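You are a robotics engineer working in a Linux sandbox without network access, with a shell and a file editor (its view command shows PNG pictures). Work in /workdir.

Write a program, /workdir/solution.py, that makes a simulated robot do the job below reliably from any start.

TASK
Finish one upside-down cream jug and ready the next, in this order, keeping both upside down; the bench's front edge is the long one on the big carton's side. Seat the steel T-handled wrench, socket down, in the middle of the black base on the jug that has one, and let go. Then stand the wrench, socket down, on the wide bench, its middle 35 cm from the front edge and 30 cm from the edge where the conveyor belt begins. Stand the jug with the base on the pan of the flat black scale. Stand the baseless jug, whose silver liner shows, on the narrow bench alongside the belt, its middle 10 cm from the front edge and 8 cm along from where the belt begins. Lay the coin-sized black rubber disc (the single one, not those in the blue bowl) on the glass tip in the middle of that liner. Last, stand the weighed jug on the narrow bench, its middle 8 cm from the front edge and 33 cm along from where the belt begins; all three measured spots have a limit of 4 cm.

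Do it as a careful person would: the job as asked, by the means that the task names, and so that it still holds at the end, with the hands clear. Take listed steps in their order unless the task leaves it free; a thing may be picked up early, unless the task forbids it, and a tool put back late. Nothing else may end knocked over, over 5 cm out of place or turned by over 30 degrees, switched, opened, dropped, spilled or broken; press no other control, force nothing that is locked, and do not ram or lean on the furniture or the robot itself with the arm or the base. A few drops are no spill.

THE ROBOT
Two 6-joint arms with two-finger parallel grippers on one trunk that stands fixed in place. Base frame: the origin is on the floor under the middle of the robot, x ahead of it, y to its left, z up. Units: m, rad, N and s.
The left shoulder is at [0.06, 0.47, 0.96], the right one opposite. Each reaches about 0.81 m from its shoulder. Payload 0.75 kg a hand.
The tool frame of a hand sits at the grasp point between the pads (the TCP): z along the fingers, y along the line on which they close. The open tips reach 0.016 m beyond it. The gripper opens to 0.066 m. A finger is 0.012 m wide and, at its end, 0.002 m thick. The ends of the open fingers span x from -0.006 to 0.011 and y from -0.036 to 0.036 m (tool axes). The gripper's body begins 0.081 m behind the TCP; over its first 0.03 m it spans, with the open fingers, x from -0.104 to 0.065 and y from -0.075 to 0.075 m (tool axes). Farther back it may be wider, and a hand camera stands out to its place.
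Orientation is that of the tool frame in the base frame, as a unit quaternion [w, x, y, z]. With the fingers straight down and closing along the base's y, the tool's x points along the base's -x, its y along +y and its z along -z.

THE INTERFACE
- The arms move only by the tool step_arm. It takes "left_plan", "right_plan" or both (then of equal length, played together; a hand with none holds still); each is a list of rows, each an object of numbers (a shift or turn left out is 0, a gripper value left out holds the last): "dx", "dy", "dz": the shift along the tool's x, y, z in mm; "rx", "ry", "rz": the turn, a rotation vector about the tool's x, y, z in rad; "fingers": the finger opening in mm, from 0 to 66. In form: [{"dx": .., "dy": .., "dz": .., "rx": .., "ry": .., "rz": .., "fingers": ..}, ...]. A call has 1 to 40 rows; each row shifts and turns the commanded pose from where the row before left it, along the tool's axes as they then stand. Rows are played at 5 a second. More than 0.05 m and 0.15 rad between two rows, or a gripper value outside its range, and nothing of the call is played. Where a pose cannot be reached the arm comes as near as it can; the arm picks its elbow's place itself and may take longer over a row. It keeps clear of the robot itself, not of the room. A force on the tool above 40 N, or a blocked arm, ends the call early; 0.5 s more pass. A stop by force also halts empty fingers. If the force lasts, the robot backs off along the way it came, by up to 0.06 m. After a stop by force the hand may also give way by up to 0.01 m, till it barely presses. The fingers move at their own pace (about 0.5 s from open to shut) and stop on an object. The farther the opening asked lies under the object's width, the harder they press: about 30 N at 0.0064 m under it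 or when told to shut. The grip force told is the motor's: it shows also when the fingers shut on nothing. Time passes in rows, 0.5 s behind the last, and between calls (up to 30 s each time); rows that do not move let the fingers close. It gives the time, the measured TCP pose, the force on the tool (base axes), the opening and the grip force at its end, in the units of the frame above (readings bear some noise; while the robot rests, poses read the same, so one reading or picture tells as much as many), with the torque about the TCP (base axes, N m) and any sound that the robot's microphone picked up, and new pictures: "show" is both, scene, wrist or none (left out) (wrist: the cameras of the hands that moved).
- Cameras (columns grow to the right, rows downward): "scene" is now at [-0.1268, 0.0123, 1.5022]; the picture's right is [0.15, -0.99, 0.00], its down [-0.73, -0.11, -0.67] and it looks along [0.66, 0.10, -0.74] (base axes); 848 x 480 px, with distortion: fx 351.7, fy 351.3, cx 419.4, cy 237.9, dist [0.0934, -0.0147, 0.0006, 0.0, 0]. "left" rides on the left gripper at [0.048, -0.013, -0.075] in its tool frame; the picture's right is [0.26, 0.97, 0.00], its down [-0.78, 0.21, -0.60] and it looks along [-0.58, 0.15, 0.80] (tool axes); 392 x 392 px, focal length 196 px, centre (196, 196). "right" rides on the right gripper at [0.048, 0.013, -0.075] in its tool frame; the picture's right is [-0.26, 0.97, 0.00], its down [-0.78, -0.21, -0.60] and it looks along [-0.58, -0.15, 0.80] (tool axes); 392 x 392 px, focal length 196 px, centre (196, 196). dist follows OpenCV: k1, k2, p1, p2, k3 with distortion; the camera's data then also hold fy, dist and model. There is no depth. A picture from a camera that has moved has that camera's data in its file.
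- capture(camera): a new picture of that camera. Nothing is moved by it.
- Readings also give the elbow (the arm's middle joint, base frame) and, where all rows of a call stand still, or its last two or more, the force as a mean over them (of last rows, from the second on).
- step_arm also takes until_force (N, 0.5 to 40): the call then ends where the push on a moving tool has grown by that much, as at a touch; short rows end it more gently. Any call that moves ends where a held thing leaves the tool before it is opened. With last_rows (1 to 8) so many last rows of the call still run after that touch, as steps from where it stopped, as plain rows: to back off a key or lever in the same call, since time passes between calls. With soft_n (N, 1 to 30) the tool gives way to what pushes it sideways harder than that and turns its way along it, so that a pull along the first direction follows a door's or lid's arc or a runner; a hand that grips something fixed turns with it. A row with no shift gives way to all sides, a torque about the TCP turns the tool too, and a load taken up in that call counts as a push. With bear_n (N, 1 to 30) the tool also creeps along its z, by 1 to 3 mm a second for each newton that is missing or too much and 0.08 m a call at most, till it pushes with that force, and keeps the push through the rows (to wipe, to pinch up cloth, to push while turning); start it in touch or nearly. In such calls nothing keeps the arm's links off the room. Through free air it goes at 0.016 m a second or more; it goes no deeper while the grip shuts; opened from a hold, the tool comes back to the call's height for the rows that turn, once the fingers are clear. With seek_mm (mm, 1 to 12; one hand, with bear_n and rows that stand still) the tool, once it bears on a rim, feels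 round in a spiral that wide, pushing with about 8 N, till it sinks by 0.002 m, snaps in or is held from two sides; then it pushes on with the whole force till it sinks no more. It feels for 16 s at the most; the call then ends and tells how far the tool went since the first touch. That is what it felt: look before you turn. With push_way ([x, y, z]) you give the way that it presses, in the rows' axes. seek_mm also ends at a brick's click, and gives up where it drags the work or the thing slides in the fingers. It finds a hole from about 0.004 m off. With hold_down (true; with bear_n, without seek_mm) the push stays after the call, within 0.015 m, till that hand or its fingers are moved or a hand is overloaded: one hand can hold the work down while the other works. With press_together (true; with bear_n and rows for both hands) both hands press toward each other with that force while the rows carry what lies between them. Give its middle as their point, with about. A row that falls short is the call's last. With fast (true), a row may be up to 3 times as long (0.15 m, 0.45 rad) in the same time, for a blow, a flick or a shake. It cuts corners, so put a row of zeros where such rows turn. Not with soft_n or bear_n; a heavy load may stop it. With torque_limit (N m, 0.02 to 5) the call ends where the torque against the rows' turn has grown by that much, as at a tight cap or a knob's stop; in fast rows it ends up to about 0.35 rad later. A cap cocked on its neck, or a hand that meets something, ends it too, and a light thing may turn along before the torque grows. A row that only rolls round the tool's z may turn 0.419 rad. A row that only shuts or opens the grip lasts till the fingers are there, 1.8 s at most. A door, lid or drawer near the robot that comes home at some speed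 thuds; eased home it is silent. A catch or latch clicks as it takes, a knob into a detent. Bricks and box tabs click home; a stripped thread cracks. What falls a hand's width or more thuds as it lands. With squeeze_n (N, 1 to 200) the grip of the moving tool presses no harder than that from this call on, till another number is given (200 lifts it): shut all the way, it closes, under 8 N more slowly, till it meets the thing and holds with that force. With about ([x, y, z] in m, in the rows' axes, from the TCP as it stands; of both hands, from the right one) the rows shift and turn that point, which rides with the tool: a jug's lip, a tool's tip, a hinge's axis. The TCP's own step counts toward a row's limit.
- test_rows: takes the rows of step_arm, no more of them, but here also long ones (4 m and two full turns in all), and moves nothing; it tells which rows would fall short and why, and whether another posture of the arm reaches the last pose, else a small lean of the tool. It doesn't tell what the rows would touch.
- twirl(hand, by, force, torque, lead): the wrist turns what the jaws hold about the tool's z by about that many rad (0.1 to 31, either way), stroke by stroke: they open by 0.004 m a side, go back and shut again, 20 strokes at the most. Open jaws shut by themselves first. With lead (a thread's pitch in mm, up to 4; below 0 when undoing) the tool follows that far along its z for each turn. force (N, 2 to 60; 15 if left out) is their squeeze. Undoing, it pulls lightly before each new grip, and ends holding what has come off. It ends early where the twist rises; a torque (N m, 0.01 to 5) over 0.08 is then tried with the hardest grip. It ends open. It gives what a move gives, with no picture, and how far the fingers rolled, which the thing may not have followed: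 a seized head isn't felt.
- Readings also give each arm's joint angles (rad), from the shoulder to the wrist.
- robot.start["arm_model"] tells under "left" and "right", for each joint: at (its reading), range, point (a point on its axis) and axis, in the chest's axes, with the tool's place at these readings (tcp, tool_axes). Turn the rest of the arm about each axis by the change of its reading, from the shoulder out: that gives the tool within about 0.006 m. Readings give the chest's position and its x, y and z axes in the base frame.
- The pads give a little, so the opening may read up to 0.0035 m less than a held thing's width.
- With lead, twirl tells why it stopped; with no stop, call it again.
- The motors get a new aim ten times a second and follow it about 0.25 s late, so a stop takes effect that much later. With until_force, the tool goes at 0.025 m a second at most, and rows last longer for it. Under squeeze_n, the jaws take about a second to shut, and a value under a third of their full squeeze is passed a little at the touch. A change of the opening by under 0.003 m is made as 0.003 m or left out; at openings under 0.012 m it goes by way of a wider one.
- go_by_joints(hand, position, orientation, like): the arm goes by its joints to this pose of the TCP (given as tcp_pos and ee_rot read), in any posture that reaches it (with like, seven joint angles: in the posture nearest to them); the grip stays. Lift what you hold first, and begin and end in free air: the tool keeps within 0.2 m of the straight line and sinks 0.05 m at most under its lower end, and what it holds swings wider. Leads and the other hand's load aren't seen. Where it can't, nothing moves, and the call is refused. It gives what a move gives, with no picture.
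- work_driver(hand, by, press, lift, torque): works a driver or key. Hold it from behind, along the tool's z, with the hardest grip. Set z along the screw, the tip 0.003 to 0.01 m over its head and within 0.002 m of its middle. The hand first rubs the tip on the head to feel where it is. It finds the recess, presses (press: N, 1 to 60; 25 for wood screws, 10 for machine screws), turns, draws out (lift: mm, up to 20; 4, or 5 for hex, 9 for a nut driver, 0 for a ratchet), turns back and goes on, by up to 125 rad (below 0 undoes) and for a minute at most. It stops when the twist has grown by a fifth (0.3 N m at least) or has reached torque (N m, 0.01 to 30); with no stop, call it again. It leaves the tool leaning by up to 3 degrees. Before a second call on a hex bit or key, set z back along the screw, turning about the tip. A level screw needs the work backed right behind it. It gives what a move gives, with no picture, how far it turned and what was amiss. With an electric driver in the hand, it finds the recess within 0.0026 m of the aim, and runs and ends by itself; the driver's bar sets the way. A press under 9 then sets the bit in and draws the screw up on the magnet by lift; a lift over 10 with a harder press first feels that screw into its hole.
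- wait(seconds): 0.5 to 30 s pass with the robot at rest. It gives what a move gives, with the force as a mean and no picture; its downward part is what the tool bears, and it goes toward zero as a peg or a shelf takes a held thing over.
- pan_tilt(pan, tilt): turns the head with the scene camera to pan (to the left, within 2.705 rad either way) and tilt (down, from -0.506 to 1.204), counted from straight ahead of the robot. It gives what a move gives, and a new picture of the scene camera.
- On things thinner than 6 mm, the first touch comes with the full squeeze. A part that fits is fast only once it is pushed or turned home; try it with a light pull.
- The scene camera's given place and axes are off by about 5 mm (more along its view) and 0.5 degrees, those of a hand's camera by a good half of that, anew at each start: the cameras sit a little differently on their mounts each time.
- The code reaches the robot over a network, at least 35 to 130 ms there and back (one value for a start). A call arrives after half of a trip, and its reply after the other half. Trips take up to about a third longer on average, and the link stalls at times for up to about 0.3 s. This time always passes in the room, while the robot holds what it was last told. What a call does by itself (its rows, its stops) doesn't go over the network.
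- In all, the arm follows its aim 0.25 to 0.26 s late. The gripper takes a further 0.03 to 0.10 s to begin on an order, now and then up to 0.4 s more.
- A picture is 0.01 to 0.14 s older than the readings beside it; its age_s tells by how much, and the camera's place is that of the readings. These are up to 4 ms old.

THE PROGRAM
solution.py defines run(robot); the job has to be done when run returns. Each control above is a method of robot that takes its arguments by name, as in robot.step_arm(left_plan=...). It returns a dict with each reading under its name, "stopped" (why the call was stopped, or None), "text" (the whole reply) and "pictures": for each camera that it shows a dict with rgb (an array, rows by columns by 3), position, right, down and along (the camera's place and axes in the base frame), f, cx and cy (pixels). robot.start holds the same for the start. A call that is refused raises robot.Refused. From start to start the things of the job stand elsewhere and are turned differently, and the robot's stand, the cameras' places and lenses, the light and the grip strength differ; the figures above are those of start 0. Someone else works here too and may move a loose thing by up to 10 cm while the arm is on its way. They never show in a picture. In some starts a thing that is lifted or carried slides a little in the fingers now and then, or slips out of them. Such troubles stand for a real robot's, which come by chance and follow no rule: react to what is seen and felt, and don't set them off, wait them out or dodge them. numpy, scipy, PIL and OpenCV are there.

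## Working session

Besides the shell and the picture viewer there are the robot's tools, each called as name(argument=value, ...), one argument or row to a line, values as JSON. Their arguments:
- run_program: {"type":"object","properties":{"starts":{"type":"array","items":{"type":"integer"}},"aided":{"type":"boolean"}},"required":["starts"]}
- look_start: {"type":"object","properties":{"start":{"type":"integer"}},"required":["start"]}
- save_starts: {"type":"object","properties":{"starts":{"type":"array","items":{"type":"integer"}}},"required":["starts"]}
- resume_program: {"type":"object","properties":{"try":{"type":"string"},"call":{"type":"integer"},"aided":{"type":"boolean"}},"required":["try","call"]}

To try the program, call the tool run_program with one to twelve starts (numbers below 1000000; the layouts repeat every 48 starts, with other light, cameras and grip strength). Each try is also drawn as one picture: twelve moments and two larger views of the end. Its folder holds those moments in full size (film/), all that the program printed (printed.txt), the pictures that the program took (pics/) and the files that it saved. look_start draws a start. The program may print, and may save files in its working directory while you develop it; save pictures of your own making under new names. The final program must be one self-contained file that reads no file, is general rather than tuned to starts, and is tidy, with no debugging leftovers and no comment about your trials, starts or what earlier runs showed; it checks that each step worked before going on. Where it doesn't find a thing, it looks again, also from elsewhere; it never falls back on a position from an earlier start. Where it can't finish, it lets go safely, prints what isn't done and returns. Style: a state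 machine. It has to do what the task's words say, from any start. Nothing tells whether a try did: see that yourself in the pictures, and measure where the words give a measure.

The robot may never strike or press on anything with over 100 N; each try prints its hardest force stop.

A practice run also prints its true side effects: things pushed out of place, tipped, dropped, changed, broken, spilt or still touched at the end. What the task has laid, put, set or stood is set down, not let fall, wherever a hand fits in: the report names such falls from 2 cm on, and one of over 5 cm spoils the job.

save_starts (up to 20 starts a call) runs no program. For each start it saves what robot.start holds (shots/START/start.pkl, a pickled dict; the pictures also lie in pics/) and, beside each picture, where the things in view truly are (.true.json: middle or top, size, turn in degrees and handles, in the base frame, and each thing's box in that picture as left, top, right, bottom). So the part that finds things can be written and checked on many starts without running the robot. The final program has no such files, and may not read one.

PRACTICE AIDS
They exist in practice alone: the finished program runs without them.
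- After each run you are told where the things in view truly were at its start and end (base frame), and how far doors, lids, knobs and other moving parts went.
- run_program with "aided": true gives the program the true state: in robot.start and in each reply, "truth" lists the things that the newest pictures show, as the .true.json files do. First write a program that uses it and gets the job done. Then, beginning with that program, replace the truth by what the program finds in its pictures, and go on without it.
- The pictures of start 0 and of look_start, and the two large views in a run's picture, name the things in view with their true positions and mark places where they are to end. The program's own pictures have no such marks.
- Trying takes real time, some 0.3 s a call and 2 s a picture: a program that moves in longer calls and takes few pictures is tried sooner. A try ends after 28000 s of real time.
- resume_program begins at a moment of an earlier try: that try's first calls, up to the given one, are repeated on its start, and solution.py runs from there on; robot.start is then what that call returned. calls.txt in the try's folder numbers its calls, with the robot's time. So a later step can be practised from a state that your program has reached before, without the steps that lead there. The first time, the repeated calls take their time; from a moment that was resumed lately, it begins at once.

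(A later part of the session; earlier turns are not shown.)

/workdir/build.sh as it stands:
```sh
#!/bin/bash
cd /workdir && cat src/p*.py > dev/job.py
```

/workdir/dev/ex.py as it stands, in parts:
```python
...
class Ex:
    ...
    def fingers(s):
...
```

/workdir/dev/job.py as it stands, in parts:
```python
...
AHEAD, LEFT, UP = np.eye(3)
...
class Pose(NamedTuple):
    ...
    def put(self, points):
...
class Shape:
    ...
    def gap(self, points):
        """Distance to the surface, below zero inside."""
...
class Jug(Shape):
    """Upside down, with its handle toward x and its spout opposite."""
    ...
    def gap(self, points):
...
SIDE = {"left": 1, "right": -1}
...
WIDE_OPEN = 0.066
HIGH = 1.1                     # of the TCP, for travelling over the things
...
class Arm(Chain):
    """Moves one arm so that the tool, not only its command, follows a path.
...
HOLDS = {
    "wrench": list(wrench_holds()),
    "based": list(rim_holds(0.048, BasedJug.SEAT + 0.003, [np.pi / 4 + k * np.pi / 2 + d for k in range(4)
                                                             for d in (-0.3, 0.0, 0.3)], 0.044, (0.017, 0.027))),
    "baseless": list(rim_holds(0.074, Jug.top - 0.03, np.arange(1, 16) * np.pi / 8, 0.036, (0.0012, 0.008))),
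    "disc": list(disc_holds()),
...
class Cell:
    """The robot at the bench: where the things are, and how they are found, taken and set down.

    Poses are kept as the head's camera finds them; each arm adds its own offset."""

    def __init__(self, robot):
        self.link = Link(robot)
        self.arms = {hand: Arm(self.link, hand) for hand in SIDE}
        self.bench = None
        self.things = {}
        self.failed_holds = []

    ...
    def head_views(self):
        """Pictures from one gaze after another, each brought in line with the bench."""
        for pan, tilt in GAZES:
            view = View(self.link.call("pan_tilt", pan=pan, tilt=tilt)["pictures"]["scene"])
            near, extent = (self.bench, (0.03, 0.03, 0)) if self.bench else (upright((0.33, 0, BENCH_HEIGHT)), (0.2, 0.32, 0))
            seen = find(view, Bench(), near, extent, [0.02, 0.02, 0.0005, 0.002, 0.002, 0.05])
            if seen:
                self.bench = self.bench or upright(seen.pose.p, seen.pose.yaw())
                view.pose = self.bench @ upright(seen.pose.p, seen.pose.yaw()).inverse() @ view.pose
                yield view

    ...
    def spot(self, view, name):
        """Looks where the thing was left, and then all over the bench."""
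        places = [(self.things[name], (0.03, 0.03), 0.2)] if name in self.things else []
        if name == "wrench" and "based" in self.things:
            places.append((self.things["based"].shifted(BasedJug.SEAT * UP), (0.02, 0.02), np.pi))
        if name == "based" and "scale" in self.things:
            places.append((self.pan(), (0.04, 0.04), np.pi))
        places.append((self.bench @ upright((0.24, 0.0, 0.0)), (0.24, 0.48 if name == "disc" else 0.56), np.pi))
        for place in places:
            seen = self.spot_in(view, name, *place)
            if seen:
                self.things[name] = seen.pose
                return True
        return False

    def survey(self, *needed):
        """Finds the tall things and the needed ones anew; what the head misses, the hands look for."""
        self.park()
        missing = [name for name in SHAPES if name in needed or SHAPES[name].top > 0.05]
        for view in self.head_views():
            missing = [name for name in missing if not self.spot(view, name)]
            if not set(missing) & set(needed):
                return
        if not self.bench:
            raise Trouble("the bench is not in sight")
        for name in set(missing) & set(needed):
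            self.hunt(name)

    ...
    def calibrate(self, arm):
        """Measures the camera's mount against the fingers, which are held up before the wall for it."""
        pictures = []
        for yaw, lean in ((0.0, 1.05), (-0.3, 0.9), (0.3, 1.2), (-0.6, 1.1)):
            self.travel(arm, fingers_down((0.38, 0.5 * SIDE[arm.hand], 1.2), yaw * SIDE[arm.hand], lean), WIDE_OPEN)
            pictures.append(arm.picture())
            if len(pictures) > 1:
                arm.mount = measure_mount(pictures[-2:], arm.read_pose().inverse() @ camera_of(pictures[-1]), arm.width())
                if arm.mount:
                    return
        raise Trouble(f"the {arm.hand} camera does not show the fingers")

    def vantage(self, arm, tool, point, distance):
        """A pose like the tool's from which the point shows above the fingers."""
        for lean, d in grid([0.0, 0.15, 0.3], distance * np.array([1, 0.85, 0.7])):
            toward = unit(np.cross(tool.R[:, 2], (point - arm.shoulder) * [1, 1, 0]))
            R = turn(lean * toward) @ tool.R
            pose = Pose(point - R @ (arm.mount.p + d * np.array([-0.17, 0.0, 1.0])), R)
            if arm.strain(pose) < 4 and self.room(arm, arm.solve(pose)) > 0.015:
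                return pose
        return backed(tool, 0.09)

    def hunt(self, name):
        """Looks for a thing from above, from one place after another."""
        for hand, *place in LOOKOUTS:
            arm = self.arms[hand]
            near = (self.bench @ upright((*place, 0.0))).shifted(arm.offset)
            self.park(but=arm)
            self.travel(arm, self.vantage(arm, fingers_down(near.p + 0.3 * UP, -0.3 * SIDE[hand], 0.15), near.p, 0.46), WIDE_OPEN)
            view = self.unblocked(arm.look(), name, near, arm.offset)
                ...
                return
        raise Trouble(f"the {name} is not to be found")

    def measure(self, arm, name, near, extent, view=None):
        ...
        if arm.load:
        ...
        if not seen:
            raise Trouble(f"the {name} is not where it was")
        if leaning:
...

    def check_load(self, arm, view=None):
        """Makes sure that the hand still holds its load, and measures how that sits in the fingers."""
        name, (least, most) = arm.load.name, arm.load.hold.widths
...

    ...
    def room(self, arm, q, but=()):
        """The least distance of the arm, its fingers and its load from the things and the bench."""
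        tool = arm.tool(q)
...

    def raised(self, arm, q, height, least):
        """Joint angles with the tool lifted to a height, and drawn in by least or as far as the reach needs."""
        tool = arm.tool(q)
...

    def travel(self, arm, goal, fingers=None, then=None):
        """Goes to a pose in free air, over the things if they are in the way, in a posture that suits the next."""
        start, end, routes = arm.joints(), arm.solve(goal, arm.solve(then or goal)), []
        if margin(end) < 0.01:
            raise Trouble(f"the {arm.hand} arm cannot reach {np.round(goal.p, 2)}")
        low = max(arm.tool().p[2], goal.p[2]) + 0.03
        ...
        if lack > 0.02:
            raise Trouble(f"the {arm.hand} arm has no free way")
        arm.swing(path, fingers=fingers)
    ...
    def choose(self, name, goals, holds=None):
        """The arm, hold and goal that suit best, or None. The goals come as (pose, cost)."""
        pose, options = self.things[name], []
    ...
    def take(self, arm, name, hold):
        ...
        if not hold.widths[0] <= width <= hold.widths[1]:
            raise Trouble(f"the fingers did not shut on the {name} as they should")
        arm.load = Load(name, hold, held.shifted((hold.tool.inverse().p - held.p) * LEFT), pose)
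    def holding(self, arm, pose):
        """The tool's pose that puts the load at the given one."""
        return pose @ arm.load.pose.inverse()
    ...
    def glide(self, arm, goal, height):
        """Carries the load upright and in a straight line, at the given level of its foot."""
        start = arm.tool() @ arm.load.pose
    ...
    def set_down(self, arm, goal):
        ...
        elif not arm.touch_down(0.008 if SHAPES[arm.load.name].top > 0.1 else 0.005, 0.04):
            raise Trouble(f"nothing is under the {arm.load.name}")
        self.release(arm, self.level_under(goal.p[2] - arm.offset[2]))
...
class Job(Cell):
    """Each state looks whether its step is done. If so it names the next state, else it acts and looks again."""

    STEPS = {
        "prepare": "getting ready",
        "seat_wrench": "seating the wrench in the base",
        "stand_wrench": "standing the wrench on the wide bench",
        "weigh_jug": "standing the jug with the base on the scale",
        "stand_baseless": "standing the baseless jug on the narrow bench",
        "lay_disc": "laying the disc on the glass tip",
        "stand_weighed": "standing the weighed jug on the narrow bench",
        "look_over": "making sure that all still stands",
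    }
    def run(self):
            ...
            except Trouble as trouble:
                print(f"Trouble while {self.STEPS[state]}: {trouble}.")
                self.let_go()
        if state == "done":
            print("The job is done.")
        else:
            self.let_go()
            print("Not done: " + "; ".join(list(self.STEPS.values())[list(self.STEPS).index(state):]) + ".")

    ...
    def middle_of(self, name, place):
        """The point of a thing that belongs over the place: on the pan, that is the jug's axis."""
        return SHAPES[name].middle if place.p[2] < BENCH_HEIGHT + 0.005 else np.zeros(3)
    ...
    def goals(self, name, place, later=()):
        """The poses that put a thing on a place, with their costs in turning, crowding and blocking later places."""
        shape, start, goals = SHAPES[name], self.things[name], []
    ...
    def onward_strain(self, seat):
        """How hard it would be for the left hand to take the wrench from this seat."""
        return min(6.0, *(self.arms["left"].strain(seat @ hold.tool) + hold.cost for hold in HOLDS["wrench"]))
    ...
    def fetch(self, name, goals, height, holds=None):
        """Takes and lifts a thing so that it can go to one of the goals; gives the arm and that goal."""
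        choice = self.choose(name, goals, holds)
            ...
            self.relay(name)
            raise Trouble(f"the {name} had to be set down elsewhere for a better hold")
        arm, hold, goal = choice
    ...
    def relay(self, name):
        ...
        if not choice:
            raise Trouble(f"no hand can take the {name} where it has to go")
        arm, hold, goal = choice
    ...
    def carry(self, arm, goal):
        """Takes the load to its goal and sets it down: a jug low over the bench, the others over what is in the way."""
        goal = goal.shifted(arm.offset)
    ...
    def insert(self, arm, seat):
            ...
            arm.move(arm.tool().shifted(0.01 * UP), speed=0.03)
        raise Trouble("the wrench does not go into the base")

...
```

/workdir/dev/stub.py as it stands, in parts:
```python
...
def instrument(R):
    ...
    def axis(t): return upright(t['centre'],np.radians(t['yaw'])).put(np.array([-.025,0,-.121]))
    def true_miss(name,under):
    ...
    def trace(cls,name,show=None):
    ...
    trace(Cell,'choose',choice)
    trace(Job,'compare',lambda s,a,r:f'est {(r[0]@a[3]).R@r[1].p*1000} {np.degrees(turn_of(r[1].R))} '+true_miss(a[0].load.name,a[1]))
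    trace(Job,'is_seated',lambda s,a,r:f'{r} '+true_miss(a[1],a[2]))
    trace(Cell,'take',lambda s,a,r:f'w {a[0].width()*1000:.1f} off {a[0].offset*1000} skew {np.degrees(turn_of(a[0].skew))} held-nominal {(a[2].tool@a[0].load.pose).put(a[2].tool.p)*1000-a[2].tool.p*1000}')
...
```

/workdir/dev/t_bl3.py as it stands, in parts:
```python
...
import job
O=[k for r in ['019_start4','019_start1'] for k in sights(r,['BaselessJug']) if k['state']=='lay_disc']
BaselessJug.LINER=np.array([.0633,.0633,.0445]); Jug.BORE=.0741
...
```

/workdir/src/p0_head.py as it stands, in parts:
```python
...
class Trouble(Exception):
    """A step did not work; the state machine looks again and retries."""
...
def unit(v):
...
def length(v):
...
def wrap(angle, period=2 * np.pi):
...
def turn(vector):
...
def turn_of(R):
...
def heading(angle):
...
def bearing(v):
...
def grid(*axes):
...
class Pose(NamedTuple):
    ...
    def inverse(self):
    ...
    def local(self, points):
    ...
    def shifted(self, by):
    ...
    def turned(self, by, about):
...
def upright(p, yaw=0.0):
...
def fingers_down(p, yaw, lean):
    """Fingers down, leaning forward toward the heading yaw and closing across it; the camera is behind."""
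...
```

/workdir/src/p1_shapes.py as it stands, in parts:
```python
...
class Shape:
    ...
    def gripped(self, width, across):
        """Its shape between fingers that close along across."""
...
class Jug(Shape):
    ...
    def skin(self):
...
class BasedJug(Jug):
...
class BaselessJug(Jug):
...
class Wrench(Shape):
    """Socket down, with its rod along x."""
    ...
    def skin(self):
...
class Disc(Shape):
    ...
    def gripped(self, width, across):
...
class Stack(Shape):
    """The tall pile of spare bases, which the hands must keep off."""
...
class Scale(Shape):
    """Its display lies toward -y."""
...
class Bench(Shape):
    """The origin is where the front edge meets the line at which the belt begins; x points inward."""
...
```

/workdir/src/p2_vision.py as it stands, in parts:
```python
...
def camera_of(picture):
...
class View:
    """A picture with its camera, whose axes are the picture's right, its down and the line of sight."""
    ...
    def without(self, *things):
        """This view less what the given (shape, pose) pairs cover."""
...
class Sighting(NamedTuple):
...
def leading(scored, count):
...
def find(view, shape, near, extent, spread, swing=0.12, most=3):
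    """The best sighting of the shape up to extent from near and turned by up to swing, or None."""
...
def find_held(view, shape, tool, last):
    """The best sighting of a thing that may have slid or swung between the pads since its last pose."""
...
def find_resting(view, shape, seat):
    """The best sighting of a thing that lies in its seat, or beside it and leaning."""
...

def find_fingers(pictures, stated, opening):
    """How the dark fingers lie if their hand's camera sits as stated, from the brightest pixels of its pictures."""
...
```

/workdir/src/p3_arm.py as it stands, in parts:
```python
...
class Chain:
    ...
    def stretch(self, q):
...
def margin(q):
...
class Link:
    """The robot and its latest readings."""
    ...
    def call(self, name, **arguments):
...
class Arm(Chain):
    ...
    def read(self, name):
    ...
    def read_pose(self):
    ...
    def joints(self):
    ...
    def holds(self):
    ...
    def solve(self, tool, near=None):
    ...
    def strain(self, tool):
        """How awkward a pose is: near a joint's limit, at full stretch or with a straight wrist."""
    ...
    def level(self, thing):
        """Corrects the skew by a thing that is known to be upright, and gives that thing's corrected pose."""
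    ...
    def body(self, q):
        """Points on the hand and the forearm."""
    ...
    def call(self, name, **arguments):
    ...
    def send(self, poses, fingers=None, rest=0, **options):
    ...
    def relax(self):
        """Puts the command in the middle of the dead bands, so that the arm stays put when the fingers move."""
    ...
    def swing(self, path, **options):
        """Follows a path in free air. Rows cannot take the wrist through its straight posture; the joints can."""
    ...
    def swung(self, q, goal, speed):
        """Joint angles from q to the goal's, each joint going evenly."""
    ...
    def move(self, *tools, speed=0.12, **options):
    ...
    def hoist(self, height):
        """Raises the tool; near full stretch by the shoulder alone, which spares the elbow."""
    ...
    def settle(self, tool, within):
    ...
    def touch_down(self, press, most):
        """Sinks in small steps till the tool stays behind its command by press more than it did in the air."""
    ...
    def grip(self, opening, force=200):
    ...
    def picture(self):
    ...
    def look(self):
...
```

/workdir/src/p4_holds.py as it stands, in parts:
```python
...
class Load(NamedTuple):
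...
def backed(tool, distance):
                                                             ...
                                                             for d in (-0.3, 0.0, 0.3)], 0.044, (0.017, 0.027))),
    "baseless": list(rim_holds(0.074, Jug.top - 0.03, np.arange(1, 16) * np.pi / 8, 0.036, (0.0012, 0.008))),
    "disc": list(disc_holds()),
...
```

```bash
cd /workdir && cat > src/p5_cell.py <<'EOF'


# ---------------------------------------------------------------- looking and handling

SHAPES = {"based": BasedJug(), "baseless": BaselessJug(), "stack": Stack(), "wrench": Wrench(), "disc": Disc(),
          "scale": Scale()}
JUG_OF = {"wrench": "based", "disc": "baseless"}
BENCH_HEIGHT = 0.72
GAZES = [(0.0, 0.8), (0.25, 0.7), (-0.25, 0.9)]
LOOKOUTS = [("right", 0.22, -0.3), ("right", 0.2, -0.12), ("right", 0.2, -0.48), ("left", 0.25, 0.1), ("left", 0.3, 0.32)]
# For the left hand: x, y, z, yaw and lean of poses that put the fingers before various backgrounds.
BACKDROPS = [(0.38, 0.3, 1.16, -0.5, 0.2), (0.38, 0.5, 1.2, 0.0, 1.05), (0.28, 0.52, 1.15, 0.0, 0.1),
             (0.4, 0.35, 1.16, 0.5, 0.2), (0.38, 0.5, 1.2, -0.4, 0.9), (0.42, 0.25, 1.16, -1.0, 0.4)]
HEAD_SPREAD = [0.02, 0.02, 0.015, 0.005, 0.005, 0.1]
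HAND_SPREAD = [0.02, 0.02, 0.015, 0.04, 0.04, 0.06]
CLOSE_SPREAD = [0.006, 0.006, 0.004, 0.012, 0.012, 0.01]


class Cell:
    """The robot at the bench: where the things are, and how they are found, taken and set down.

    Poses are kept as the head's camera finds them; each arm adds its own offset."""

    def __init__(self, robot):
        self.link = Link(robot)
        self.arms = {hand: Arm(self.link, hand) for hand in SIDE}
        self.bench = None
        self.things = {}           # the poses of those that no hand holds
        self.askew = {}            # the poses, in its frame, of those that lie on a jug but not in its seat
        self.false_leads = []      # names and poses of things that a hand did not find there
        self.failed_holds = []

    def holder(self, name):
        return next((arm for arm in self.arms.values() if arm.load and arm.load.name == name), None)

    def pan(self):
        return self.things["scale"] @ upright(Scale.middle + Scale.top * UP)

    # ---- the head's camera

    def head_views(self):
        """Pictures from one gaze after another, each brought in line with the bench."""
        for pan, tilt in GAZES:
            view = View(self.link.call("pan_tilt", pan=pan, tilt=tilt)["pictures"]["scene"])
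            near = self.bench or upright((0.33, 0.0, BENCH_HEIGHT))
            extent = (0.03, 0.03, 0.0) if self.bench else (0.2, 0.32, 0.0)
            seen = find(view, Bench(), near, extent, [0.02, 0.02, 0.0005, 0.002, 0.002, 0.05])
            if seen:
                self.bench = self.bench or upright(seen.pose.p, seen.pose.yaw())
                view.pose = self.bench @ upright(seen.pose.p, seen.pose.yaw()).inverse() @ view.pose
                yield view

    def unblocked(self, view, name, pose, offset=0.0):
        """The view less the things that may hide the named one at the pose, and less its lookalikes."""
        def distance(key, at):
            return length(at.put(SHAPES[key].top * UP) - view.pose.p)

        others = [(key, at.shifted(offset)) for key, at in self.things.items() if key != name]
        hiding = [(SHAPES[key], at) for key, at in others
                  if at.p[2] + SHAPES[key].top > pose.p[2] + 0.05 and distance(key, at) < distance(name, pose)]
        leads = [at.shifted(offset) for key, at in self.false_leads if key == name]
        lookalikes = [(SHAPES[name], at) for at in leads if sum(length(at.p - other.p) < 0.02 for other in leads) > 1]
        return view.without(*hiding, *lookalikes)

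    def spot_in(self, view, name, near, extent, swing):
        """The pose of a thing in the head's picture, slid along the line of sight to the height of near."""
        shape, view = SHAPES[name], self.unblocked(view, name, near)
        seen = find(view, shape, near, (*extent, 0), HEAD_SPREAD, swing, 5 if extent[0] > 0.1 else 2)
        if not seen or seen.share < 0.55:
            return None
        middle, eye = seen.pose.put(shape.top / 2 * UP), view.pose.p
        middle = eye + (middle - eye) * (near.p[2] + shape.top / 2 - eye[2]) / (middle[2] - eye[2])
        if any(SHAPES[key].gap(at.local(middle)) < -0.025 for key, at in self.things.items() if key != name):
            return None
        return upright(middle - shape.top / 2 * UP, seen.pose.yaw())

    def spot(self, view, name):
        """Looks where the thing was left, and then all over the bench."""
        places = [(self.things[name], (0.03, 0.03), 0.2)] if name in self.things else []
        if name == "wrench" and "based" in self.things:
            places.append((self.things["based"].shifted(BasedJug.SEAT * UP), (0.02, 0.02), np.pi))
        if name == "based" and "scale" in self.things:
            places.append((self.pan(), (0.04, 0.04), np.pi))
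        places.append((self.bench @ upright((0.24, 0.0, 0.0)), (0.24, 0.48 if name == "disc" else 0.56), np.pi))
        for place in places:
            pose = self.spot_in(view, name, *place)
            if pose:
                self.things[name] = pose
                return True
        return False

    def survey(self, *needed):
        """Finds the tall things and the needed ones anew; what the head misses, the hands look for."""
        self.park()
        missing = [name for name in SHAPES if (name in needed or SHAPES[name].top > 0.05)
                   and not self.holder(name) and name not in self.askew]
        for view in self.head_views():
            missing = [name for name in missing if not self.spot(view, name)]
            if not set(missing) & set(needed):
                break
        if not self.bench:
            raise Trouble("the bench is not in sight")
        for name in set(missing) & set(needed):
            self.hunt(name)
        for name, pose in self.askew.items():
            self.things[name] = self.things[JUG_OF[name]] @ pose

    # ---- the hands' cameras

    def calibrate(self, arm):
        """Measures the camera's mount against the fingers, which show best in a blend of several pictures."""
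        pictures, sightings, side = [arm.picture()], [], SIDE[arm.hand]
        stated = arm.read_pose().inverse() @ camera_of(pictures[0])
        for x, y, z, yaw, lean in BACKDROPS:
            self.travel(arm, fingers_down((x, y * side, z), yaw * side, lean))
            newest = arm.picture()
            sightings += [find_fingers([newest, *others], stated, arm.width())
                          for count in range(3) for others in combinations(pictures, count)]
            pictures.append(newest)
            best = max(sightings, key=Sighting.merit)
            if best.share > 0.9:
                break
        if best.share < 0.7:
            raise Trouble(f"the {arm.hand} camera does not show the fingers")
        arm.mount = best.pose.inverse() @ stated

    def vantage(self, arm, tool, point, distance):
        """A pose like the tool's from which the point shows above the fingers."""
        toward, options = unit(np.cross(tool.R[:, 2], (point - arm.shoulder) * [1, 1, 0])), []
        for lean, share in grid([0.0, 0.15, 0.3, 0.45], [1.0, 0.85, 0.7]):
            R = turn(lean * toward) @ tool.R
            pose = Pose(point - R @ (arm.mount.p + share * distance * np.array([-0.17, 0.0, 1.0])), R)
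            cost = arm.strain(pose) + 4 * lean + 8 * (1 - share)
            if cost < 12 and self.room(arm, arm.solve(pose)) > 0.015:
                options.append((-cost, pose))
        return leading(options, 1)[0] if options else backed(tool, 0.09)

    def hunt(self, name):
        """Looks for a thing from above, from one place after another."""
        for hand, *place in LOOKOUTS:
            arm = self.arms[hand]
            near = (self.bench @ upright((*place, 0.0))).shifted(arm.offset)
            self.park(but=arm)
            self.travel(arm, self.vantage(arm, fingers_down(near.p, -0.3 * SIDE[hand], 0.15), near.p, 0.46))
            view = self.unblocked(arm.look(), name, near, arm.offset)
            seen = find(view, SHAPES[name], near, (0.15, 0.15, 0), HAND_SPREAD, np.pi, 5)
            if seen and seen.share > 0.55:
                pose = seen.pose if name == "disc" else arm.level(seen.pose)
                self.things[name] = upright((*(pose.p - arm.offset)[:2], BENCH_HEIGHT), pose.yaw())
                return
        raise Trouble(f"the {name} is not to be found")

    def measure(self, arm, name, extent, view=None):
        """The pose of a thing as this hand finds it, up to extent from where it is thought to be.

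        From afar, it also levels the hand. What lies askew on a jug is measured by that jug."""
        if name in self.askew:
            pose = self.measure(arm, JUG_OF[name], extent, view) @ self.askew[name]
            self.things[name] = pose.shifted(-arm.offset)
            return pose
        shape, near, far = SHAPES[name], self.things[name].shifted(arm.offset), extent > 0.02
        view = self.unblocked(view or arm.look(), name, near, arm.offset)
        if arm.load:
            view = view.without((arm.load.shape, arm.tool() @ arm.load.pose))
        spread = np.array(HAND_SPREAD if far else CLOSE_SPREAD)
        if not isinstance(shape, Jug):
            spread[3:] = np.maximum(spread[3:], [0.04, 0.04, 0.05])
        seen = find(view, shape, near, (extent, extent, min(extent, 0.01)), spread, 0.12 * far, 3 if far else 2)
        if not seen:
            self.false_leads += [(name, self.things[name])] * (far and name == "disc")
            raise Trouble(f"the {name} is not where it was")
        if far and name != "disc":
            pose = arm.level(seen.pose)
        else:
            pose = seen.pose.turned(-seen.pose.tilt(), seen.pose.put(shape.top * UP))
        arm.offset = pose.p - self.things[name].p
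        self.things[name] = upright(self.things[name].p, pose.yaw())
        return pose

    def check_load(self, arm, view=None):
        """Makes sure that the hand still holds its load, and measures how that sits in the fingers."""
        if not arm.holds():
            raise Trouble(f"the {arm.load.name} has slipped from the fingers")
        shape = arm.load.shape
        seen = find_held(view or arm.look(), shape, arm.tool(), arm.tool() @ arm.load.pose)
        if seen.share > max(0.55, shape.least_share) and seen.count >= 15:
            arm.load = arm.load._replace(pose=arm.tool().inverse() @ seen.pose)

    # ---- getting about

    def clearance(self, points, but=None):
        rooms = [SHAPES[name].room(pose.local(points)).min() for name, pose in self.things.items() if name != but]
        return min([*rooms, points[:, 2].min() - BENCH_HEIGHT + 0.01])

    def room(self, arm, q):
        """The least distance of the arm, its fingers and its load from the things and the bench."""
        tool = arm.tool(q)
        points = [arm.body(q), tool.put(grid([0.004], [-0.04, 0.0, 0.04], [0.016, -0.03]))]
        if arm.load:
            points.append((tool @ arm.load.pose).put(arm.load.shape.skin()))
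        return self.clearance(np.vstack(points) - arm.offset)

    def raised(self, arm, q, height, least):
        """Joint angles with the tool lifted to a height, and drawn in by least or as far as the reach needs."""
        tool = arm.tool(q)
        inward = unit((arm.shoulder - tool.p) * [1, 1, 0])
        for d in np.arange(least, 0.26, 0.02) if height > tool.p[2] else ():
            high = arm.solve(tool.shifted((height - tool.p[2]) * UP + d * inward), q)
            if margin(high) > 0.06 and arm.stretch(high) < (max(0.54, arm.stretch(q) - 0.005) if arm.load else 0.57):
                return high
        return q

    def travel(self, arm, goal, then=None):
        """Goes to a pose in free air, over the things if they are in the way, in a posture that suits the next."""
        start, end, routes = arm.joints(), arm.solve(goal, arm.solve(then or goal)), []
        if margin(end) < 0.01:
            raise Trouble(f"the {arm.hand} arm cannot reach {np.round(goal.p, 2)}")
        low = max(arm.tool().p[2], goal.p[2]) + 0.03
        heights = [(0, 0), (0, low), (low, low), (0, HIGH), (HIGH, 0), (HIGH, HIGH), (HIGH + 0.08, HIGH + 0.08)]
        for (out, home), inward in product(heights, (0.0, 0.06, 0.12)):
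            stops = [start, self.raised(arm, start, out, inward), self.raised(arm, end, home, inward), end]
            path = [start] + [q for a, b in zip(stops, stops[1:]) if a is not b
                              for q in arm.swung(a, b, 0.16 if arm.load else 0.25)]
            rooms, places = np.array([self.room(arm, q) for q in path]), np.array([arm.tool(q).p for q in path])
            from_ends = [rooms[k] - 0.004 + 0.15 * length(places - places[k]) for k in (0, -1)]
            routes.append(((np.minimum(np.minimum(*from_ends), 0.035) - rooms).max(), len(routes), path[1:]))
            if routes[-1][0] <= 0:
                break
        lack, _, path = min(routes)
        if lack > 0.02:
            raise Trouble(f"the {arm.hand} arm has no free way")
        arm.swing(path, fingers=WIDE_OPEN if not arm.load and rooms[0] > 0.01 else None)

    def park(self, but=None):
        for arm in self.arms.values():
            rest = fingers_down((0.28, 0.52 * SIDE[arm.hand], 1.15), 0.0, 0.1)
            if arm.load:
                rest = Pose(rest.p, turn(wrap(-bearing(-arm.tool().R[:, 0])) * UP) @ arm.tool().R)
            if arm is not but and length(arm.tool().p - rest.p) > 0.04:
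                self.travel(arm, rest)

    # ---- taking and setting down

    def choose(self, name, goals):
        """The arm, hold and goal that suit best, or None. The goals come as (pose, cost)."""
        pose, options = self.things[name], []
        for arm in self.arms.values():
            failed = [hold.tool for *who, hold in self.failed_holds if who == [arm, name]]
            for hold in HOLDS[name]:
                tool = pose.shifted(arm.offset) @ hold.tool
                cost = hold.cost + arm.strain(tool)
                if cost < 14:
                    cost += 0.3 * arm.strain(backed(tool, 0.07)) + 0.3 * arm.strain(tool.shifted(0.04 * UP))
                if cost < 14:
                    cost += sum(length(turn_of(other.R.T @ hold.tool.R)) < 0.3 for other in failed)
                    options.append((cost + self.crowding(arm, tool, name), arm, hold))
        best, choice = 28.0, None
        for cost, arm, hold in sorted(options, key=lambda option: option[0]):
            for goal, extra in goals:
                if cost + extra < best:
                    total = cost + extra + self.placing_cost(arm, goal.shifted(arm.offset) @ hold.tool, name, best - cost - extra)
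                    if total < best:
                        best, choice = total, (arm, hold, goal)
        return choice

    def placing_cost(self, arm, tool, name, enough=np.inf):
        cost = arm.strain(tool) + 0.3 * arm.strain(tool.shifted(0.04 * UP))
        return cost + 0.3 * arm.strain(backed(tool, 0.06)) + self.crowding(arm, tool, name) if cost < enough else cost

    def crowding(self, arm, tool, name):
        room = self.clearance(arm.body(arm.solve(tool)) - arm.offset, name)
        return np.inf if room < 0.006 else 100 * max(0.035 - room, 0)

    def take(self, arm, name, hold):
        shape, pose = SHAPES[name], self.things[name].shifted(arm.offset)
        self.failed_holds.append((arm, name, hold))
        self.park(but=arm)
        distance = 0.27 if isinstance(shape, Jug) else 0.22
        self.travel(arm, self.vantage(arm, pose @ hold.tool, pose.put(shape.top * UP), distance))
        pose = self.measure(arm, name, 0.04)
        self.travel(arm, backed(pose @ hold.tool, 0.06), then=pose @ hold.tool)
        pose = self.measure(arm, name, 0.012)
        arm.move(backed(pose @ hold.tool, 0.04), fingers=hold.opening)
        if name == "disc":
            pose = self.straddle_disc(arm, hold)
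        else:
            arm.settle(backed(pose @ hold.tool, 0.04), 0.003)
            arm.move(backed(pose @ hold.tool, 0.008), speed=0.05)
            arm.settle(pose @ hold.tool, 0.002)
            arm.relax()
        held = arm.tool().inverse() @ pose
        width = arm.grip(0.0, hold.force)
        if not hold.widths[0] <= width <= hold.widths[1]:
            raise Trouble(f"the fingers did not shut on the {name} as they should")
        held = held.shifted((hold.tool.inverse().p - held.p) * LEFT + (name == "disc") * 0.0012 * held.R[:, 2])
        arm.load = Load(name, shape.gripped(width, held.R[1]), hold, held, pose, width, arm.sag.copy())
        self.things.pop(name)
        self.askew.pop(name, None)

    def straddle_disc(self, arm, hold):
        """Stands the open fingers' tips beside the disc, on what it lies on; gives the disc's pose."""
        pose = self.measure(arm, "disc", 0.008)
        for _ in range(4):
            arm.move((pose @ hold.tool).shifted(0.012 * UP), speed=0.04)
            arm.move((pose @ hold.tool).shifted(0.005 * UP), speed=0.03)
            arm.send([arm.aim.shifted(-0.007 * UP)])
            arm.relax()
            pose = self.measure(arm, "disc", 0.006)
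            back, aside, _ = (pose @ hold.tool).local(arm.tool().p)
            if -0.003 < back < 0.002 and abs(aside) < 0.0025:
                break
        return pose

    def holding(self, arm, pose):
        """The tool's pose that puts the load at the given one."""
        return pose @ arm.load.pose.inverse()

    def lift(self, arm, height):
        origin = arm.load.origin
        arm.hoist(height)
        self.check_load(arm)
        if isinstance(arm.load.shape, Jug):
            arm.move(self.holding(arm, upright(origin.p + height * UP, origin.yaw())), speed=0.05)

    def carry(self, arm, goal):
        """Takes the load to its goal and sets it down: a jug low over the bench, the others over what is in the way."""
        goal = goal.shifted(arm.offset)
        if isinstance(arm.load.shape, Jug):
            self.glide(arm, goal, max(goal.p[2], arm.load.origin.p[2]) + 0.02)
        else:
            self.travel(arm, self.holding(arm, goal.shifted(0.04 * UP)), then=self.holding(arm, goal))
        for height in (0.02, 0.012):
            self.check_load(arm)
            arm.move(self.holding(arm, goal.shifted(height * UP)), speed=0.04)
        self.set_down(arm, 0.04)

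    def glide(self, arm, goal, height):
        """Carries the load upright and in a straight line, at the given level of its foot."""
        start = arm.tool() @ arm.load.pose
        yaw, by = start.yaw(), wrap(goal.yaw() - start.yaw())
        way = [upright((*(start.p + (goal.p - start.p) * s)[:2], height), yaw + by * s) for s in np.linspace(0, 1, 6)[1:]]
        arm.move(*[self.holding(arm, pose) for pose in way], speed=0.08)

    def set_down(self, arm, most):
        if not arm.touch_down(0.008 if isinstance(arm.load.shape, Jug) else 0.005, most):
            raise Trouble(f"nothing is under the {arm.load.name}")
        self.release(arm)

    def release(self, arm):
        """Opens the fingers, notes where their load has been left, and draws them back the way they came."""
        load, tool = arm.load, arm.tool()
        pose = (tool @ load.pose).shifted(-arm.offset)
        levels = BENCH_HEIGHT + np.array([0.0, Scale.top, BaselessJug.SEAT, BasedJug.SEAT])
        self.things[load.name] = upright((*pose.p[:2], levels[np.abs(levels - pose.p[2]).argmin()]), pose.yaw())
        arm.load, arm.sag = None, load.sag
        arm.relax()
        arm.grip(load.hold.opening)
        arm.move(backed(tool, 0.02), speed=0.04)
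        with suppress(Trouble):
            arm.move(backed(tool, 0.06))
EOF
cat > src/p6_job.py <<'EOF'


# ---------------------------------------------------------------- the job

SPOTS = {"wrench": (0.35, 0.30), "baseless": (0.10, -0.08), "based": (0.08, -0.33)}
SPOT_LIMIT, HEAD_ERROR = 0.04, 0.008
SPARE_SPOTS = grid([0.07, 0.15, 0.23], np.linspace(-0.33, 0.15, 7))
SEAT_LIMITS = {"wrench": (0.004, 0.003, 0.09), "disc": (0.003, 0.005, 0.2)}    # aside, too high, leaning
MOST_TRIES = 12


class Job(Cell):
    """Each state looks whether its step is done. If so it names the next state, else it acts and looks again."""

    STEPS = {
        "prepare": "getting ready",
        "seat_wrench": "seating the wrench in the base",
        "stand_wrench": "standing the wrench on the wide bench",
        "weigh_jug": "standing the jug with the base on the scale",
        "stand_baseless": "standing the baseless jug on the narrow bench",
        "lay_disc": "laying the disc on the glass tip",
        "stand_weighed": "standing the weighed jug on the narrow bench",
        "look_over": "making sure that all still stands",
    }

    def __init__(self, robot):
        super().__init__(robot)
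        self.brought = {}          # for the things that were brought to a jug: the arm, and the seat in the jug's frame

    def run(self):
        state, tries = "prepare", dict.fromkeys(self.STEPS, 0)
        while state in self.STEPS and tries[state] < MOST_TRIES:
            tries[state] += 1
            try:
                state = getattr(self, state)()
            except Trouble as trouble:
                print(f"Trouble while {self.STEPS[state]}: {trouble}.")
                self.let_go()
        if state == "done":
            print("The job is done.")
        else:
            self.let_go()
            print("Not done: " + "; ".join(list(self.STEPS.values())[list(self.STEPS).index(state):]) + ".")

    # ---- the states

    def prepare(self):
        for arm in self.arms.values():
            if not arm.mount:
                self.calibrate(arm)
                self.park(but=self.arms["right"] if arm.hand == "left" else None)
        return "seat_wrench"

    def seat_wrench(self):
        if self.is_seated("wrench"):
            return "stand_wrench"
        self.survey("based", "wrench")
        jug, wrench = self.things["based"], self.things["wrench"]
        seats = [jug @ upright(BasedJug.SEAT * UP, np.pi / 4 + k * np.pi / 2) for k in range(4)]
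        goals = [(seat, 0.3 * abs(wrap(seat.yaw() - wrench.yaw())) + self.onward_strain(seat)) for seat in seats]
        arm, seat = self.fetch("wrench", goals, 0.03)
        self.persist(self.insert, arm, jug.inverse() @ seat)
        return "seat_wrench"

    def stand_wrench(self):
        self.survey("wrench")
        if self.stands_on("wrench", self.spot_of("wrench")):
            return "weigh_jug"
        self.move_to("wrench", self.spot_of("wrench"), 0.028)
        return "stand_wrench"

    def weigh_jug(self):
        self.survey("based", "scale")
        if self.stands_on("based", self.pan()):
            return "stand_baseless"
        self.move_to("based", self.pan(), 0.04, [self.spot_of("baseless").p])
        return "weigh_jug"

    def stand_baseless(self):
        self.survey("baseless")
        if self.stands_on("baseless", self.spot_of("baseless")):
            return "lay_disc"
        later = self.spot_of("based").p
        self.move_to("baseless", self.spot_of("baseless"), 0.022, [later, later + 0.07 * LEFT])
        return "stand_baseless"

    def lay_disc(self):
        if self.is_seated("disc"):
            return "stand_weighed"
        self.survey("baseless", "disc")
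        jug = self.things["baseless"]
        goals = [(upright(jug.put(BaselessJug.SEAT * UP), yaw), 0.2 * abs(yaw)) for yaw in np.arange(-12, 12) * np.pi / 12]
        arm, seat = self.fetch("disc", goals, 0.03)
        self.persist(self.lay, arm, jug.inverse() @ seat)
        return "lay_disc"

    def stand_weighed(self):
        self.survey("based")
        if self.stands_on("based", self.spot_of("based")):
            return "look_over"
        self.move_to("based", self.spot_of("based"), 0.02)
        return "stand_weighed"

    def look_over(self):
        self.survey(*SPOTS)
        for name, state in zip(SPOTS, ("stand_wrench", "stand_baseless", "stand_weighed")):
            if not self.stands_on(name, self.spot_of(name), slack=HEAD_ERROR):
                return state
        return "done"

    # ---- where things belong

    def spot_of(self, name):
        return self.bench @ upright((*SPOTS[name], 0.0))

    def middle_of(self, name, place):
        """The point of a thing that belongs over the place: on the pan, that is the jug's axis."""
        return SHAPES[name].middle if place.p[2] < BENCH_HEIGHT + 0.005 else np.zeros(3)

    def stands_on(self, name, place, slack=0.0):
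        miss = self.things[name].put(self.middle_of(name, place)) - place.p
        return length(miss[:2]) < SPOT_LIMIT - HEAD_ERROR - length(SHAPES[name].middle) + slack and abs(miss[2]) < 0.05

    def goals(self, name, start, place, later=()):
        """The poses that put a thing on a place, with their costs in turning, crowding and blocking later places."""
        shape, goals = SHAPES[name], []
        is_jug = isinstance(shape, Jug)
        for by in np.linspace(-1.8, 1.8, 19) if is_jug else np.arange(-12, 12) * np.pi / 12:
            goal = upright(place.p, start.yaw() + by) @ upright(-self.middle_of(name, place))
            way = [upright(start.p + (goal.p - start.p) * s, start.yaw() + by * s) for s in (0.25, 0.5, 0.75)] * is_jug
            room = min(self.clearance(pose.put(shape.skin()) + 0.045 * UP, name) for pose in [*way, goal])
            blocking = sum(max(0.13 - length((goal.put(0.13 * AHEAD) - point)[:2]), 0) for point in later)
            if room > 0.002:
                goals.append((goal, (0.6 if is_jug else 0.1) * abs(by) + 150 * max(0.025 - room, 0) + 20 * blocking))
        return goals

    def spare_goals(self, name, start):
        """The poses on free bench at which a thing may be left for a while, with their costs."""
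        goals = []
        for inward, along in SPARE_SPOTS:
            place = self.bench @ upright((inward, along, 0.0))
            room = self.clearance(place.p + np.outer([0.2], UP), name)
            free = self.clearance(place.put(SHAPES[name].skin()) + 0.005 * UP, name) > 0.012
            if free and ("scale" in self.things or inward < 0.1) and length(place.p - start.p) > 0.05:
                goals += [(goal, cost + 60 * max(0.12 - room, 0) + 4 * abs(along))
                          for goal, cost in self.goals(name, start, place)]
        return goals

    def onward_strain(self, seat):
        """How hard it would be for the left hand to take the wrench from this seat."""
        return min(6.0, *(self.arms["left"].strain(seat @ hold.tool) + hold.cost for hold in HOLDS["wrench"]))

    # ---- moving them

    def fetch(self, name, goals, height):
        """Takes and lifts a thing so that it can go to one of the goals; gives the arm and that goal."""
        choice = self.choose(name, goals)
        chosen = choice or self.choose(name, self.spare_goals(name, self.things[name]))
        if not chosen:
            raise Trouble(f"no hand can take the {name} where it has to go")
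        arm, hold, goal = chosen
        self.take(arm, name, hold)
        self.brought.pop(name, None)
        self.lift(arm, height)
        if not choice:
            self.carry(arm, goal)
            raise Trouble(f"the {name} had to be set down elsewhere for a better hold")
        return arm, goal

    def move_to(self, name, place, height, later=()):
        self.persist(self.carry, *self.fetch(name, self.goals(name, self.things[name], place, later), height))

    def persist(self, action, arm, target):
        """Tries an action with a load again while that is still held, after a new look at the things."""
        for _ in range(2):
            try:
                return action(arm, target)
            except Trouble as trouble:
                if not arm.holds():
                    raise
                print(f"Trouble with the {arm.load.name}: {trouble}.")
                arm.hoist(0.02)
                if action != self.carry:
                    self.survey(JUG_OF[arm.load.name])
        return action(arm, target)

    def compare(self, arm, seat, extent=0.004):
        """Measures the load and its jug in one picture; gives the seat's pose, and the load's in the seat's frame."""
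        view = arm.look()
        self.check_load(arm, view)
        seat = self.measure(arm, JUG_OF[arm.load.name], extent, view) @ seat
        return seat, seat.inverse() @ arm.tool() @ arm.load.pose

    def steer(self, arm, seat, height, speed=0.04):
        """Moves the load to a height over its seat, which is given in the jug's frame."""
        jug = self.things[JUG_OF[arm.load.name]].shifted(arm.offset)
        arm.move(self.holding(arm, jug @ seat @ upright(height * UP)), speed=speed)

    def hover(self, arm, seat, height):
        """Steers the load by the camera till it hangs true over its seat."""
        for _ in range(6):
            self.steer(arm, seat, height)
            _, miss = self.compare(arm, seat)
            if length(miss.p[:2]) < 0.0012 and abs(miss.p[2] - height) < 0.003 and length(turn_of(miss.R)) < 0.03:
                break

    def insert(self, arm, seat):
        """Steers the held wrench into the base and lets it go."""
        over = self.holding(arm, self.things["based"].shifted(arm.offset) @ seat @ upright(0.045 * UP))
        self.brought["wrench"] = (arm, seat)
        self.travel(arm, over.shifted(over.R @ [-0.012, 0.05 * SIDE[arm.hand], 0.0]), then=over)
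        self.compare(arm, seat, 0.04)
        self.steer(arm, seat, 0.03, speed=0.06)
        for attempt in range(8):
            aim = seat @ upright(0.0008 * np.sqrt(attempt) * heading(2.4 * attempt))
            self.hover(arm, aim, BasedJug.LIP + 0.006)
            self.steer(arm, aim, 0.002, speed=0.015)
            _, miss = self.compare(arm, seat)
            if miss.p[2] + Wrench.OUTER * length(miss.tilt()) < BasedJug.LIP - 0.004:
                arm.touch_down(0.004, 0.012)
                return self.release(arm)
            arm.hoist(0.01)
        raise Trouble("the wrench does not go into the base")

    def lay(self, arm, seat):
        """Steers the held disc onto the glass tip and lets it go."""
        jug = self.things["baseless"].shifted(arm.offset)
        tool = self.holding(arm, jug @ seat)
        self.brought["disc"] = (arm, seat)
        self.travel(arm, self.vantage(arm, tool, jug.put(Jug.top * UP), 0.25), then=tool)
        self.compare(arm, seat, 0.04)
        self.steer(arm, seat, 0.045, speed=0.08)
        self.compare(arm, seat, 0.012)
        self.steer(arm, seat, 0.025)
        for _ in range(4):
            self.hover(arm, seat, BaselessJug.LIP + 0.005)
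            self.steer(arm, seat, BaselessJug.LIP, speed=0.015)
            self.steer(arm, seat, 0.001, speed=0.015)
            _, miss = self.compare(arm, seat)
            if length(miss.p[:2]) < 0.0016 and miss.p[2] < 0.004:
                break
        self.release(arm)

    def is_seated(self, name):
        """Whether a thing that was brought to its jug lies in the seat: looked at from close by, or else afresh."""
        if name not in self.brought:
            return False
        (arm, seat), shape, under = self.brought[name], SHAPES[name], JUG_OF[name]
        for afresh in (False, True):
            if afresh:
                self.survey(under)
                point = self.things[under].shifted(arm.offset).put(seat.p)
                self.travel(arm, self.vantage(arm, fingers_down(point, bearing(point - arm.shoulder), 0.2), point, 0.2))
            try:
                view = arm.look()
                jug = self.measure(arm, under, 0.04 if afresh else 0.012, view)
            except Trouble:
                continue
            seen = find_resting(view, shape, jug @ seat)
            miss = (jug @ seat).inverse() @ seen.pose
            if seen.share > 0.6 and seen.count >= shape.least_count:
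                self.askew.pop(name, None)
                self.things[name] = self.things[under] @ seat
                if np.all(np.array([length(miss.p[:2]), miss.p[2], length(miss.tilt())]) < SEAT_LIMITS[name]):
                    return True
                self.askew[name] = seat @ miss
                if afresh:
                    return False
        if name not in self.askew:
            self.brought.pop(name)
        return False

    def let_go(self):
        """Sets down what a hand still holds, on free bench or else where it is, and frees the hands."""
        for arm in self.arms.values():
            for action in (self.put_aside, lambda arm: self.set_down(arm, 0.4)):
                if arm.holds():
                    with suppress(Trouble):
                        action(arm)
            with suppress(Trouble):
                if arm.load and not arm.holds():
                    arm.load, arm.sag = None, arm.load.sag
                if not arm.load and arm.tool().p[2] < HIGH:
                    arm.grip(max(arm.width(), 0.04))
                    arm.move(backed(arm.tool(), 0.05), speed=0.06)

    def put_aside(self, arm):
        name, origin = arm.load.name, arm.load.origin.shifted(-arm.offset)
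        goals = self.spare_goals(name, (arm.tool() @ arm.load.pose).shifted(-arm.offset))
        if origin.p[2] < BENCH_HEIGHT + 0.05:
            goals.append((upright(origin.p, origin.yaw()), -5.0))
        costs = [(-cost - self.placing_cost(arm, self.holding(arm, goal.shifted(arm.offset)), name), goal) for goal, cost in goals]
        for goal in leading(costs, 1):
            self.carry(arm, goal)


def run(robot):
    Job(robot).run()
EOF
./build.sh; ./py -c "import sys; sys.path.insert(0,'dev'); import job"
```

```text
(no output)
```

```bash
cd /workdir && cat > dev/ed.py <<'EOF'
def sub(f,a,b,n=1):
    f=f if '/' in f else __import__('glob').glob(f'/workdir/src/p{f}*.py')[0]
    s=open(f).read(); assert s.count(a)>=1,(f,a); open(f,'w').write(s.replace(a,b) if n==0 else s.replace(a,b,n))
def cut(f,a,b,new):
    f=f if '/' in f else __import__('glob').glob(f'/workdir/src/p{f}*.py')[0]
    s=open(f).read(); i=s.index(a); j=s.index(b,i) if b else len(s); open(f,'w').write(s[:i]+new+s[j:])
EOF
PYTHONPATH=dev python3 - <<'EOF'
from ed import *
sub('5','failed_holds','tried_holds',0)
sub('5','failed = [hold.tool','tried = [hold.tool')
sub('5','for other in failed)','for other in tried)')
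sub('5','''        raise Trouble(f"the {name} is not to be found")''','''        self.false_leads.clear()
        raise Trouble(f"the {name} is not to be found")''')
cut('5','    def release(self, arm):',None,'''    def unload(self, arm):
        """Notes the load as standing on what is under it: its jug, the scale or the bench."""
        name, pose = arm.load.name, (arm.tool() @ arm.load.pose).shifted(-arm.offset)
        foot = np.r_[pose.p[:2], BENCH_HEIGHT]
        if name in JUG_OF and length((foot - self.things[JUG_OF[name]].p)[:2]) < Jug.RIM:
            foot[2] += SHAPES[JUG_OF[name]].SEAT
        elif "scale" in self.things and SHAPES["scale"].room(self.things["scale"].local(foot)) < 0:
            foot[2] += Scale.top
        self.things[name] = upright(foot, pose.yaw())
        arm.load, arm.sag = None, arm.load.sag

    def release(self, arm):
        """Opens the fingers and draws them back the way they came."""
        tool, opening = arm.tool(), arm.load.hold.opening
        self.unload(arm)
        arm.relax()
        arm.grip(opening)
        arm.move(backed(tool, 0.02), speed=0.04)
        with suppress(Trouble):
            arm.move(backed(tool, 0.06))
''')
sub('6','''                if arm.load and not arm.holds():
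                    arm.load, arm.sag = None, arm.load.sag
''','''                if arm.load and not arm.holds():
                    self.unload(arm)
''')
sub('6','''                state = getattr(self, state)()
''','''                state = getattr(self, state)()
                if not tries.get(state):
                    self.tried_holds.clear()
''')
sub('6','''and the seat in the jug's frame

''','''and the seat in the jug's frame
        self.weighed = False

''')
sub('6','''        self.survey("based", "scale")
        if self.stands_on("based", self.pan()):
            return "stand_baseless"
''','''        if not self.weighed:
            self.survey("based", "scale")
            self.weighed = self.stands_on("based", self.pan())
        if self.weighed:
            return "stand_baseless"
''')
f='/workdir/dev/stub.py'
sub(f,"""    trace(Job,'compare',lambda s,a,r:f'est {(r[0]@a[3]).R@r[1].p*1000} {np.degrees(turn_of(r[1].R))} '+true_miss(a[0].load.name,a[1]))
    trace(Job,'is_seated',lambda s,a,r:f'{r} '+true_miss(a[1],a[2]))""","""    trace(Job,'compare',lambda s,a,r:f'est {r[0].R@r[1].p*1000} {np.degrees(turn_of(r[1].R))} '+true_miss(a[0].load.name,JUG_OF[a[0].load.name]))
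    trace(Job,'is_seated',lambda s,a,r:f'{r} '+true_miss(a[0],JUG_OF[a[0]]))
    trace(Cell,'straddle_disc',lambda s,a,r:f'{(r@a[1].tool).local(a[0].tool().p)*1000}')
    ff0=job.find_fingers
    def find_fingers(p,*a):
        depth[0]+=1; s=ff0(p,*a); depth[0]-=1; print(f'  #{R.n} fingers {len(p)} {s.share:.2f} {s.pose.p*1000}'); return s
    job.find_fingers=find_fingers
    call0=Arm.call
    def call(s,n,**k):
        try: return call0(s,n,**k)
        except Trouble as t: print(f'  #{R.n} STOP stretch {s.stretch(s.joints()):.3f}',str(t)[:150]); raise
    Arm.call=call""")
EOF
./build.sh; cp dev/stub.py solution.py; ./py -c "import sys; sys.path.insert(0,'dev'); import job"
```

```text
(no output)
```

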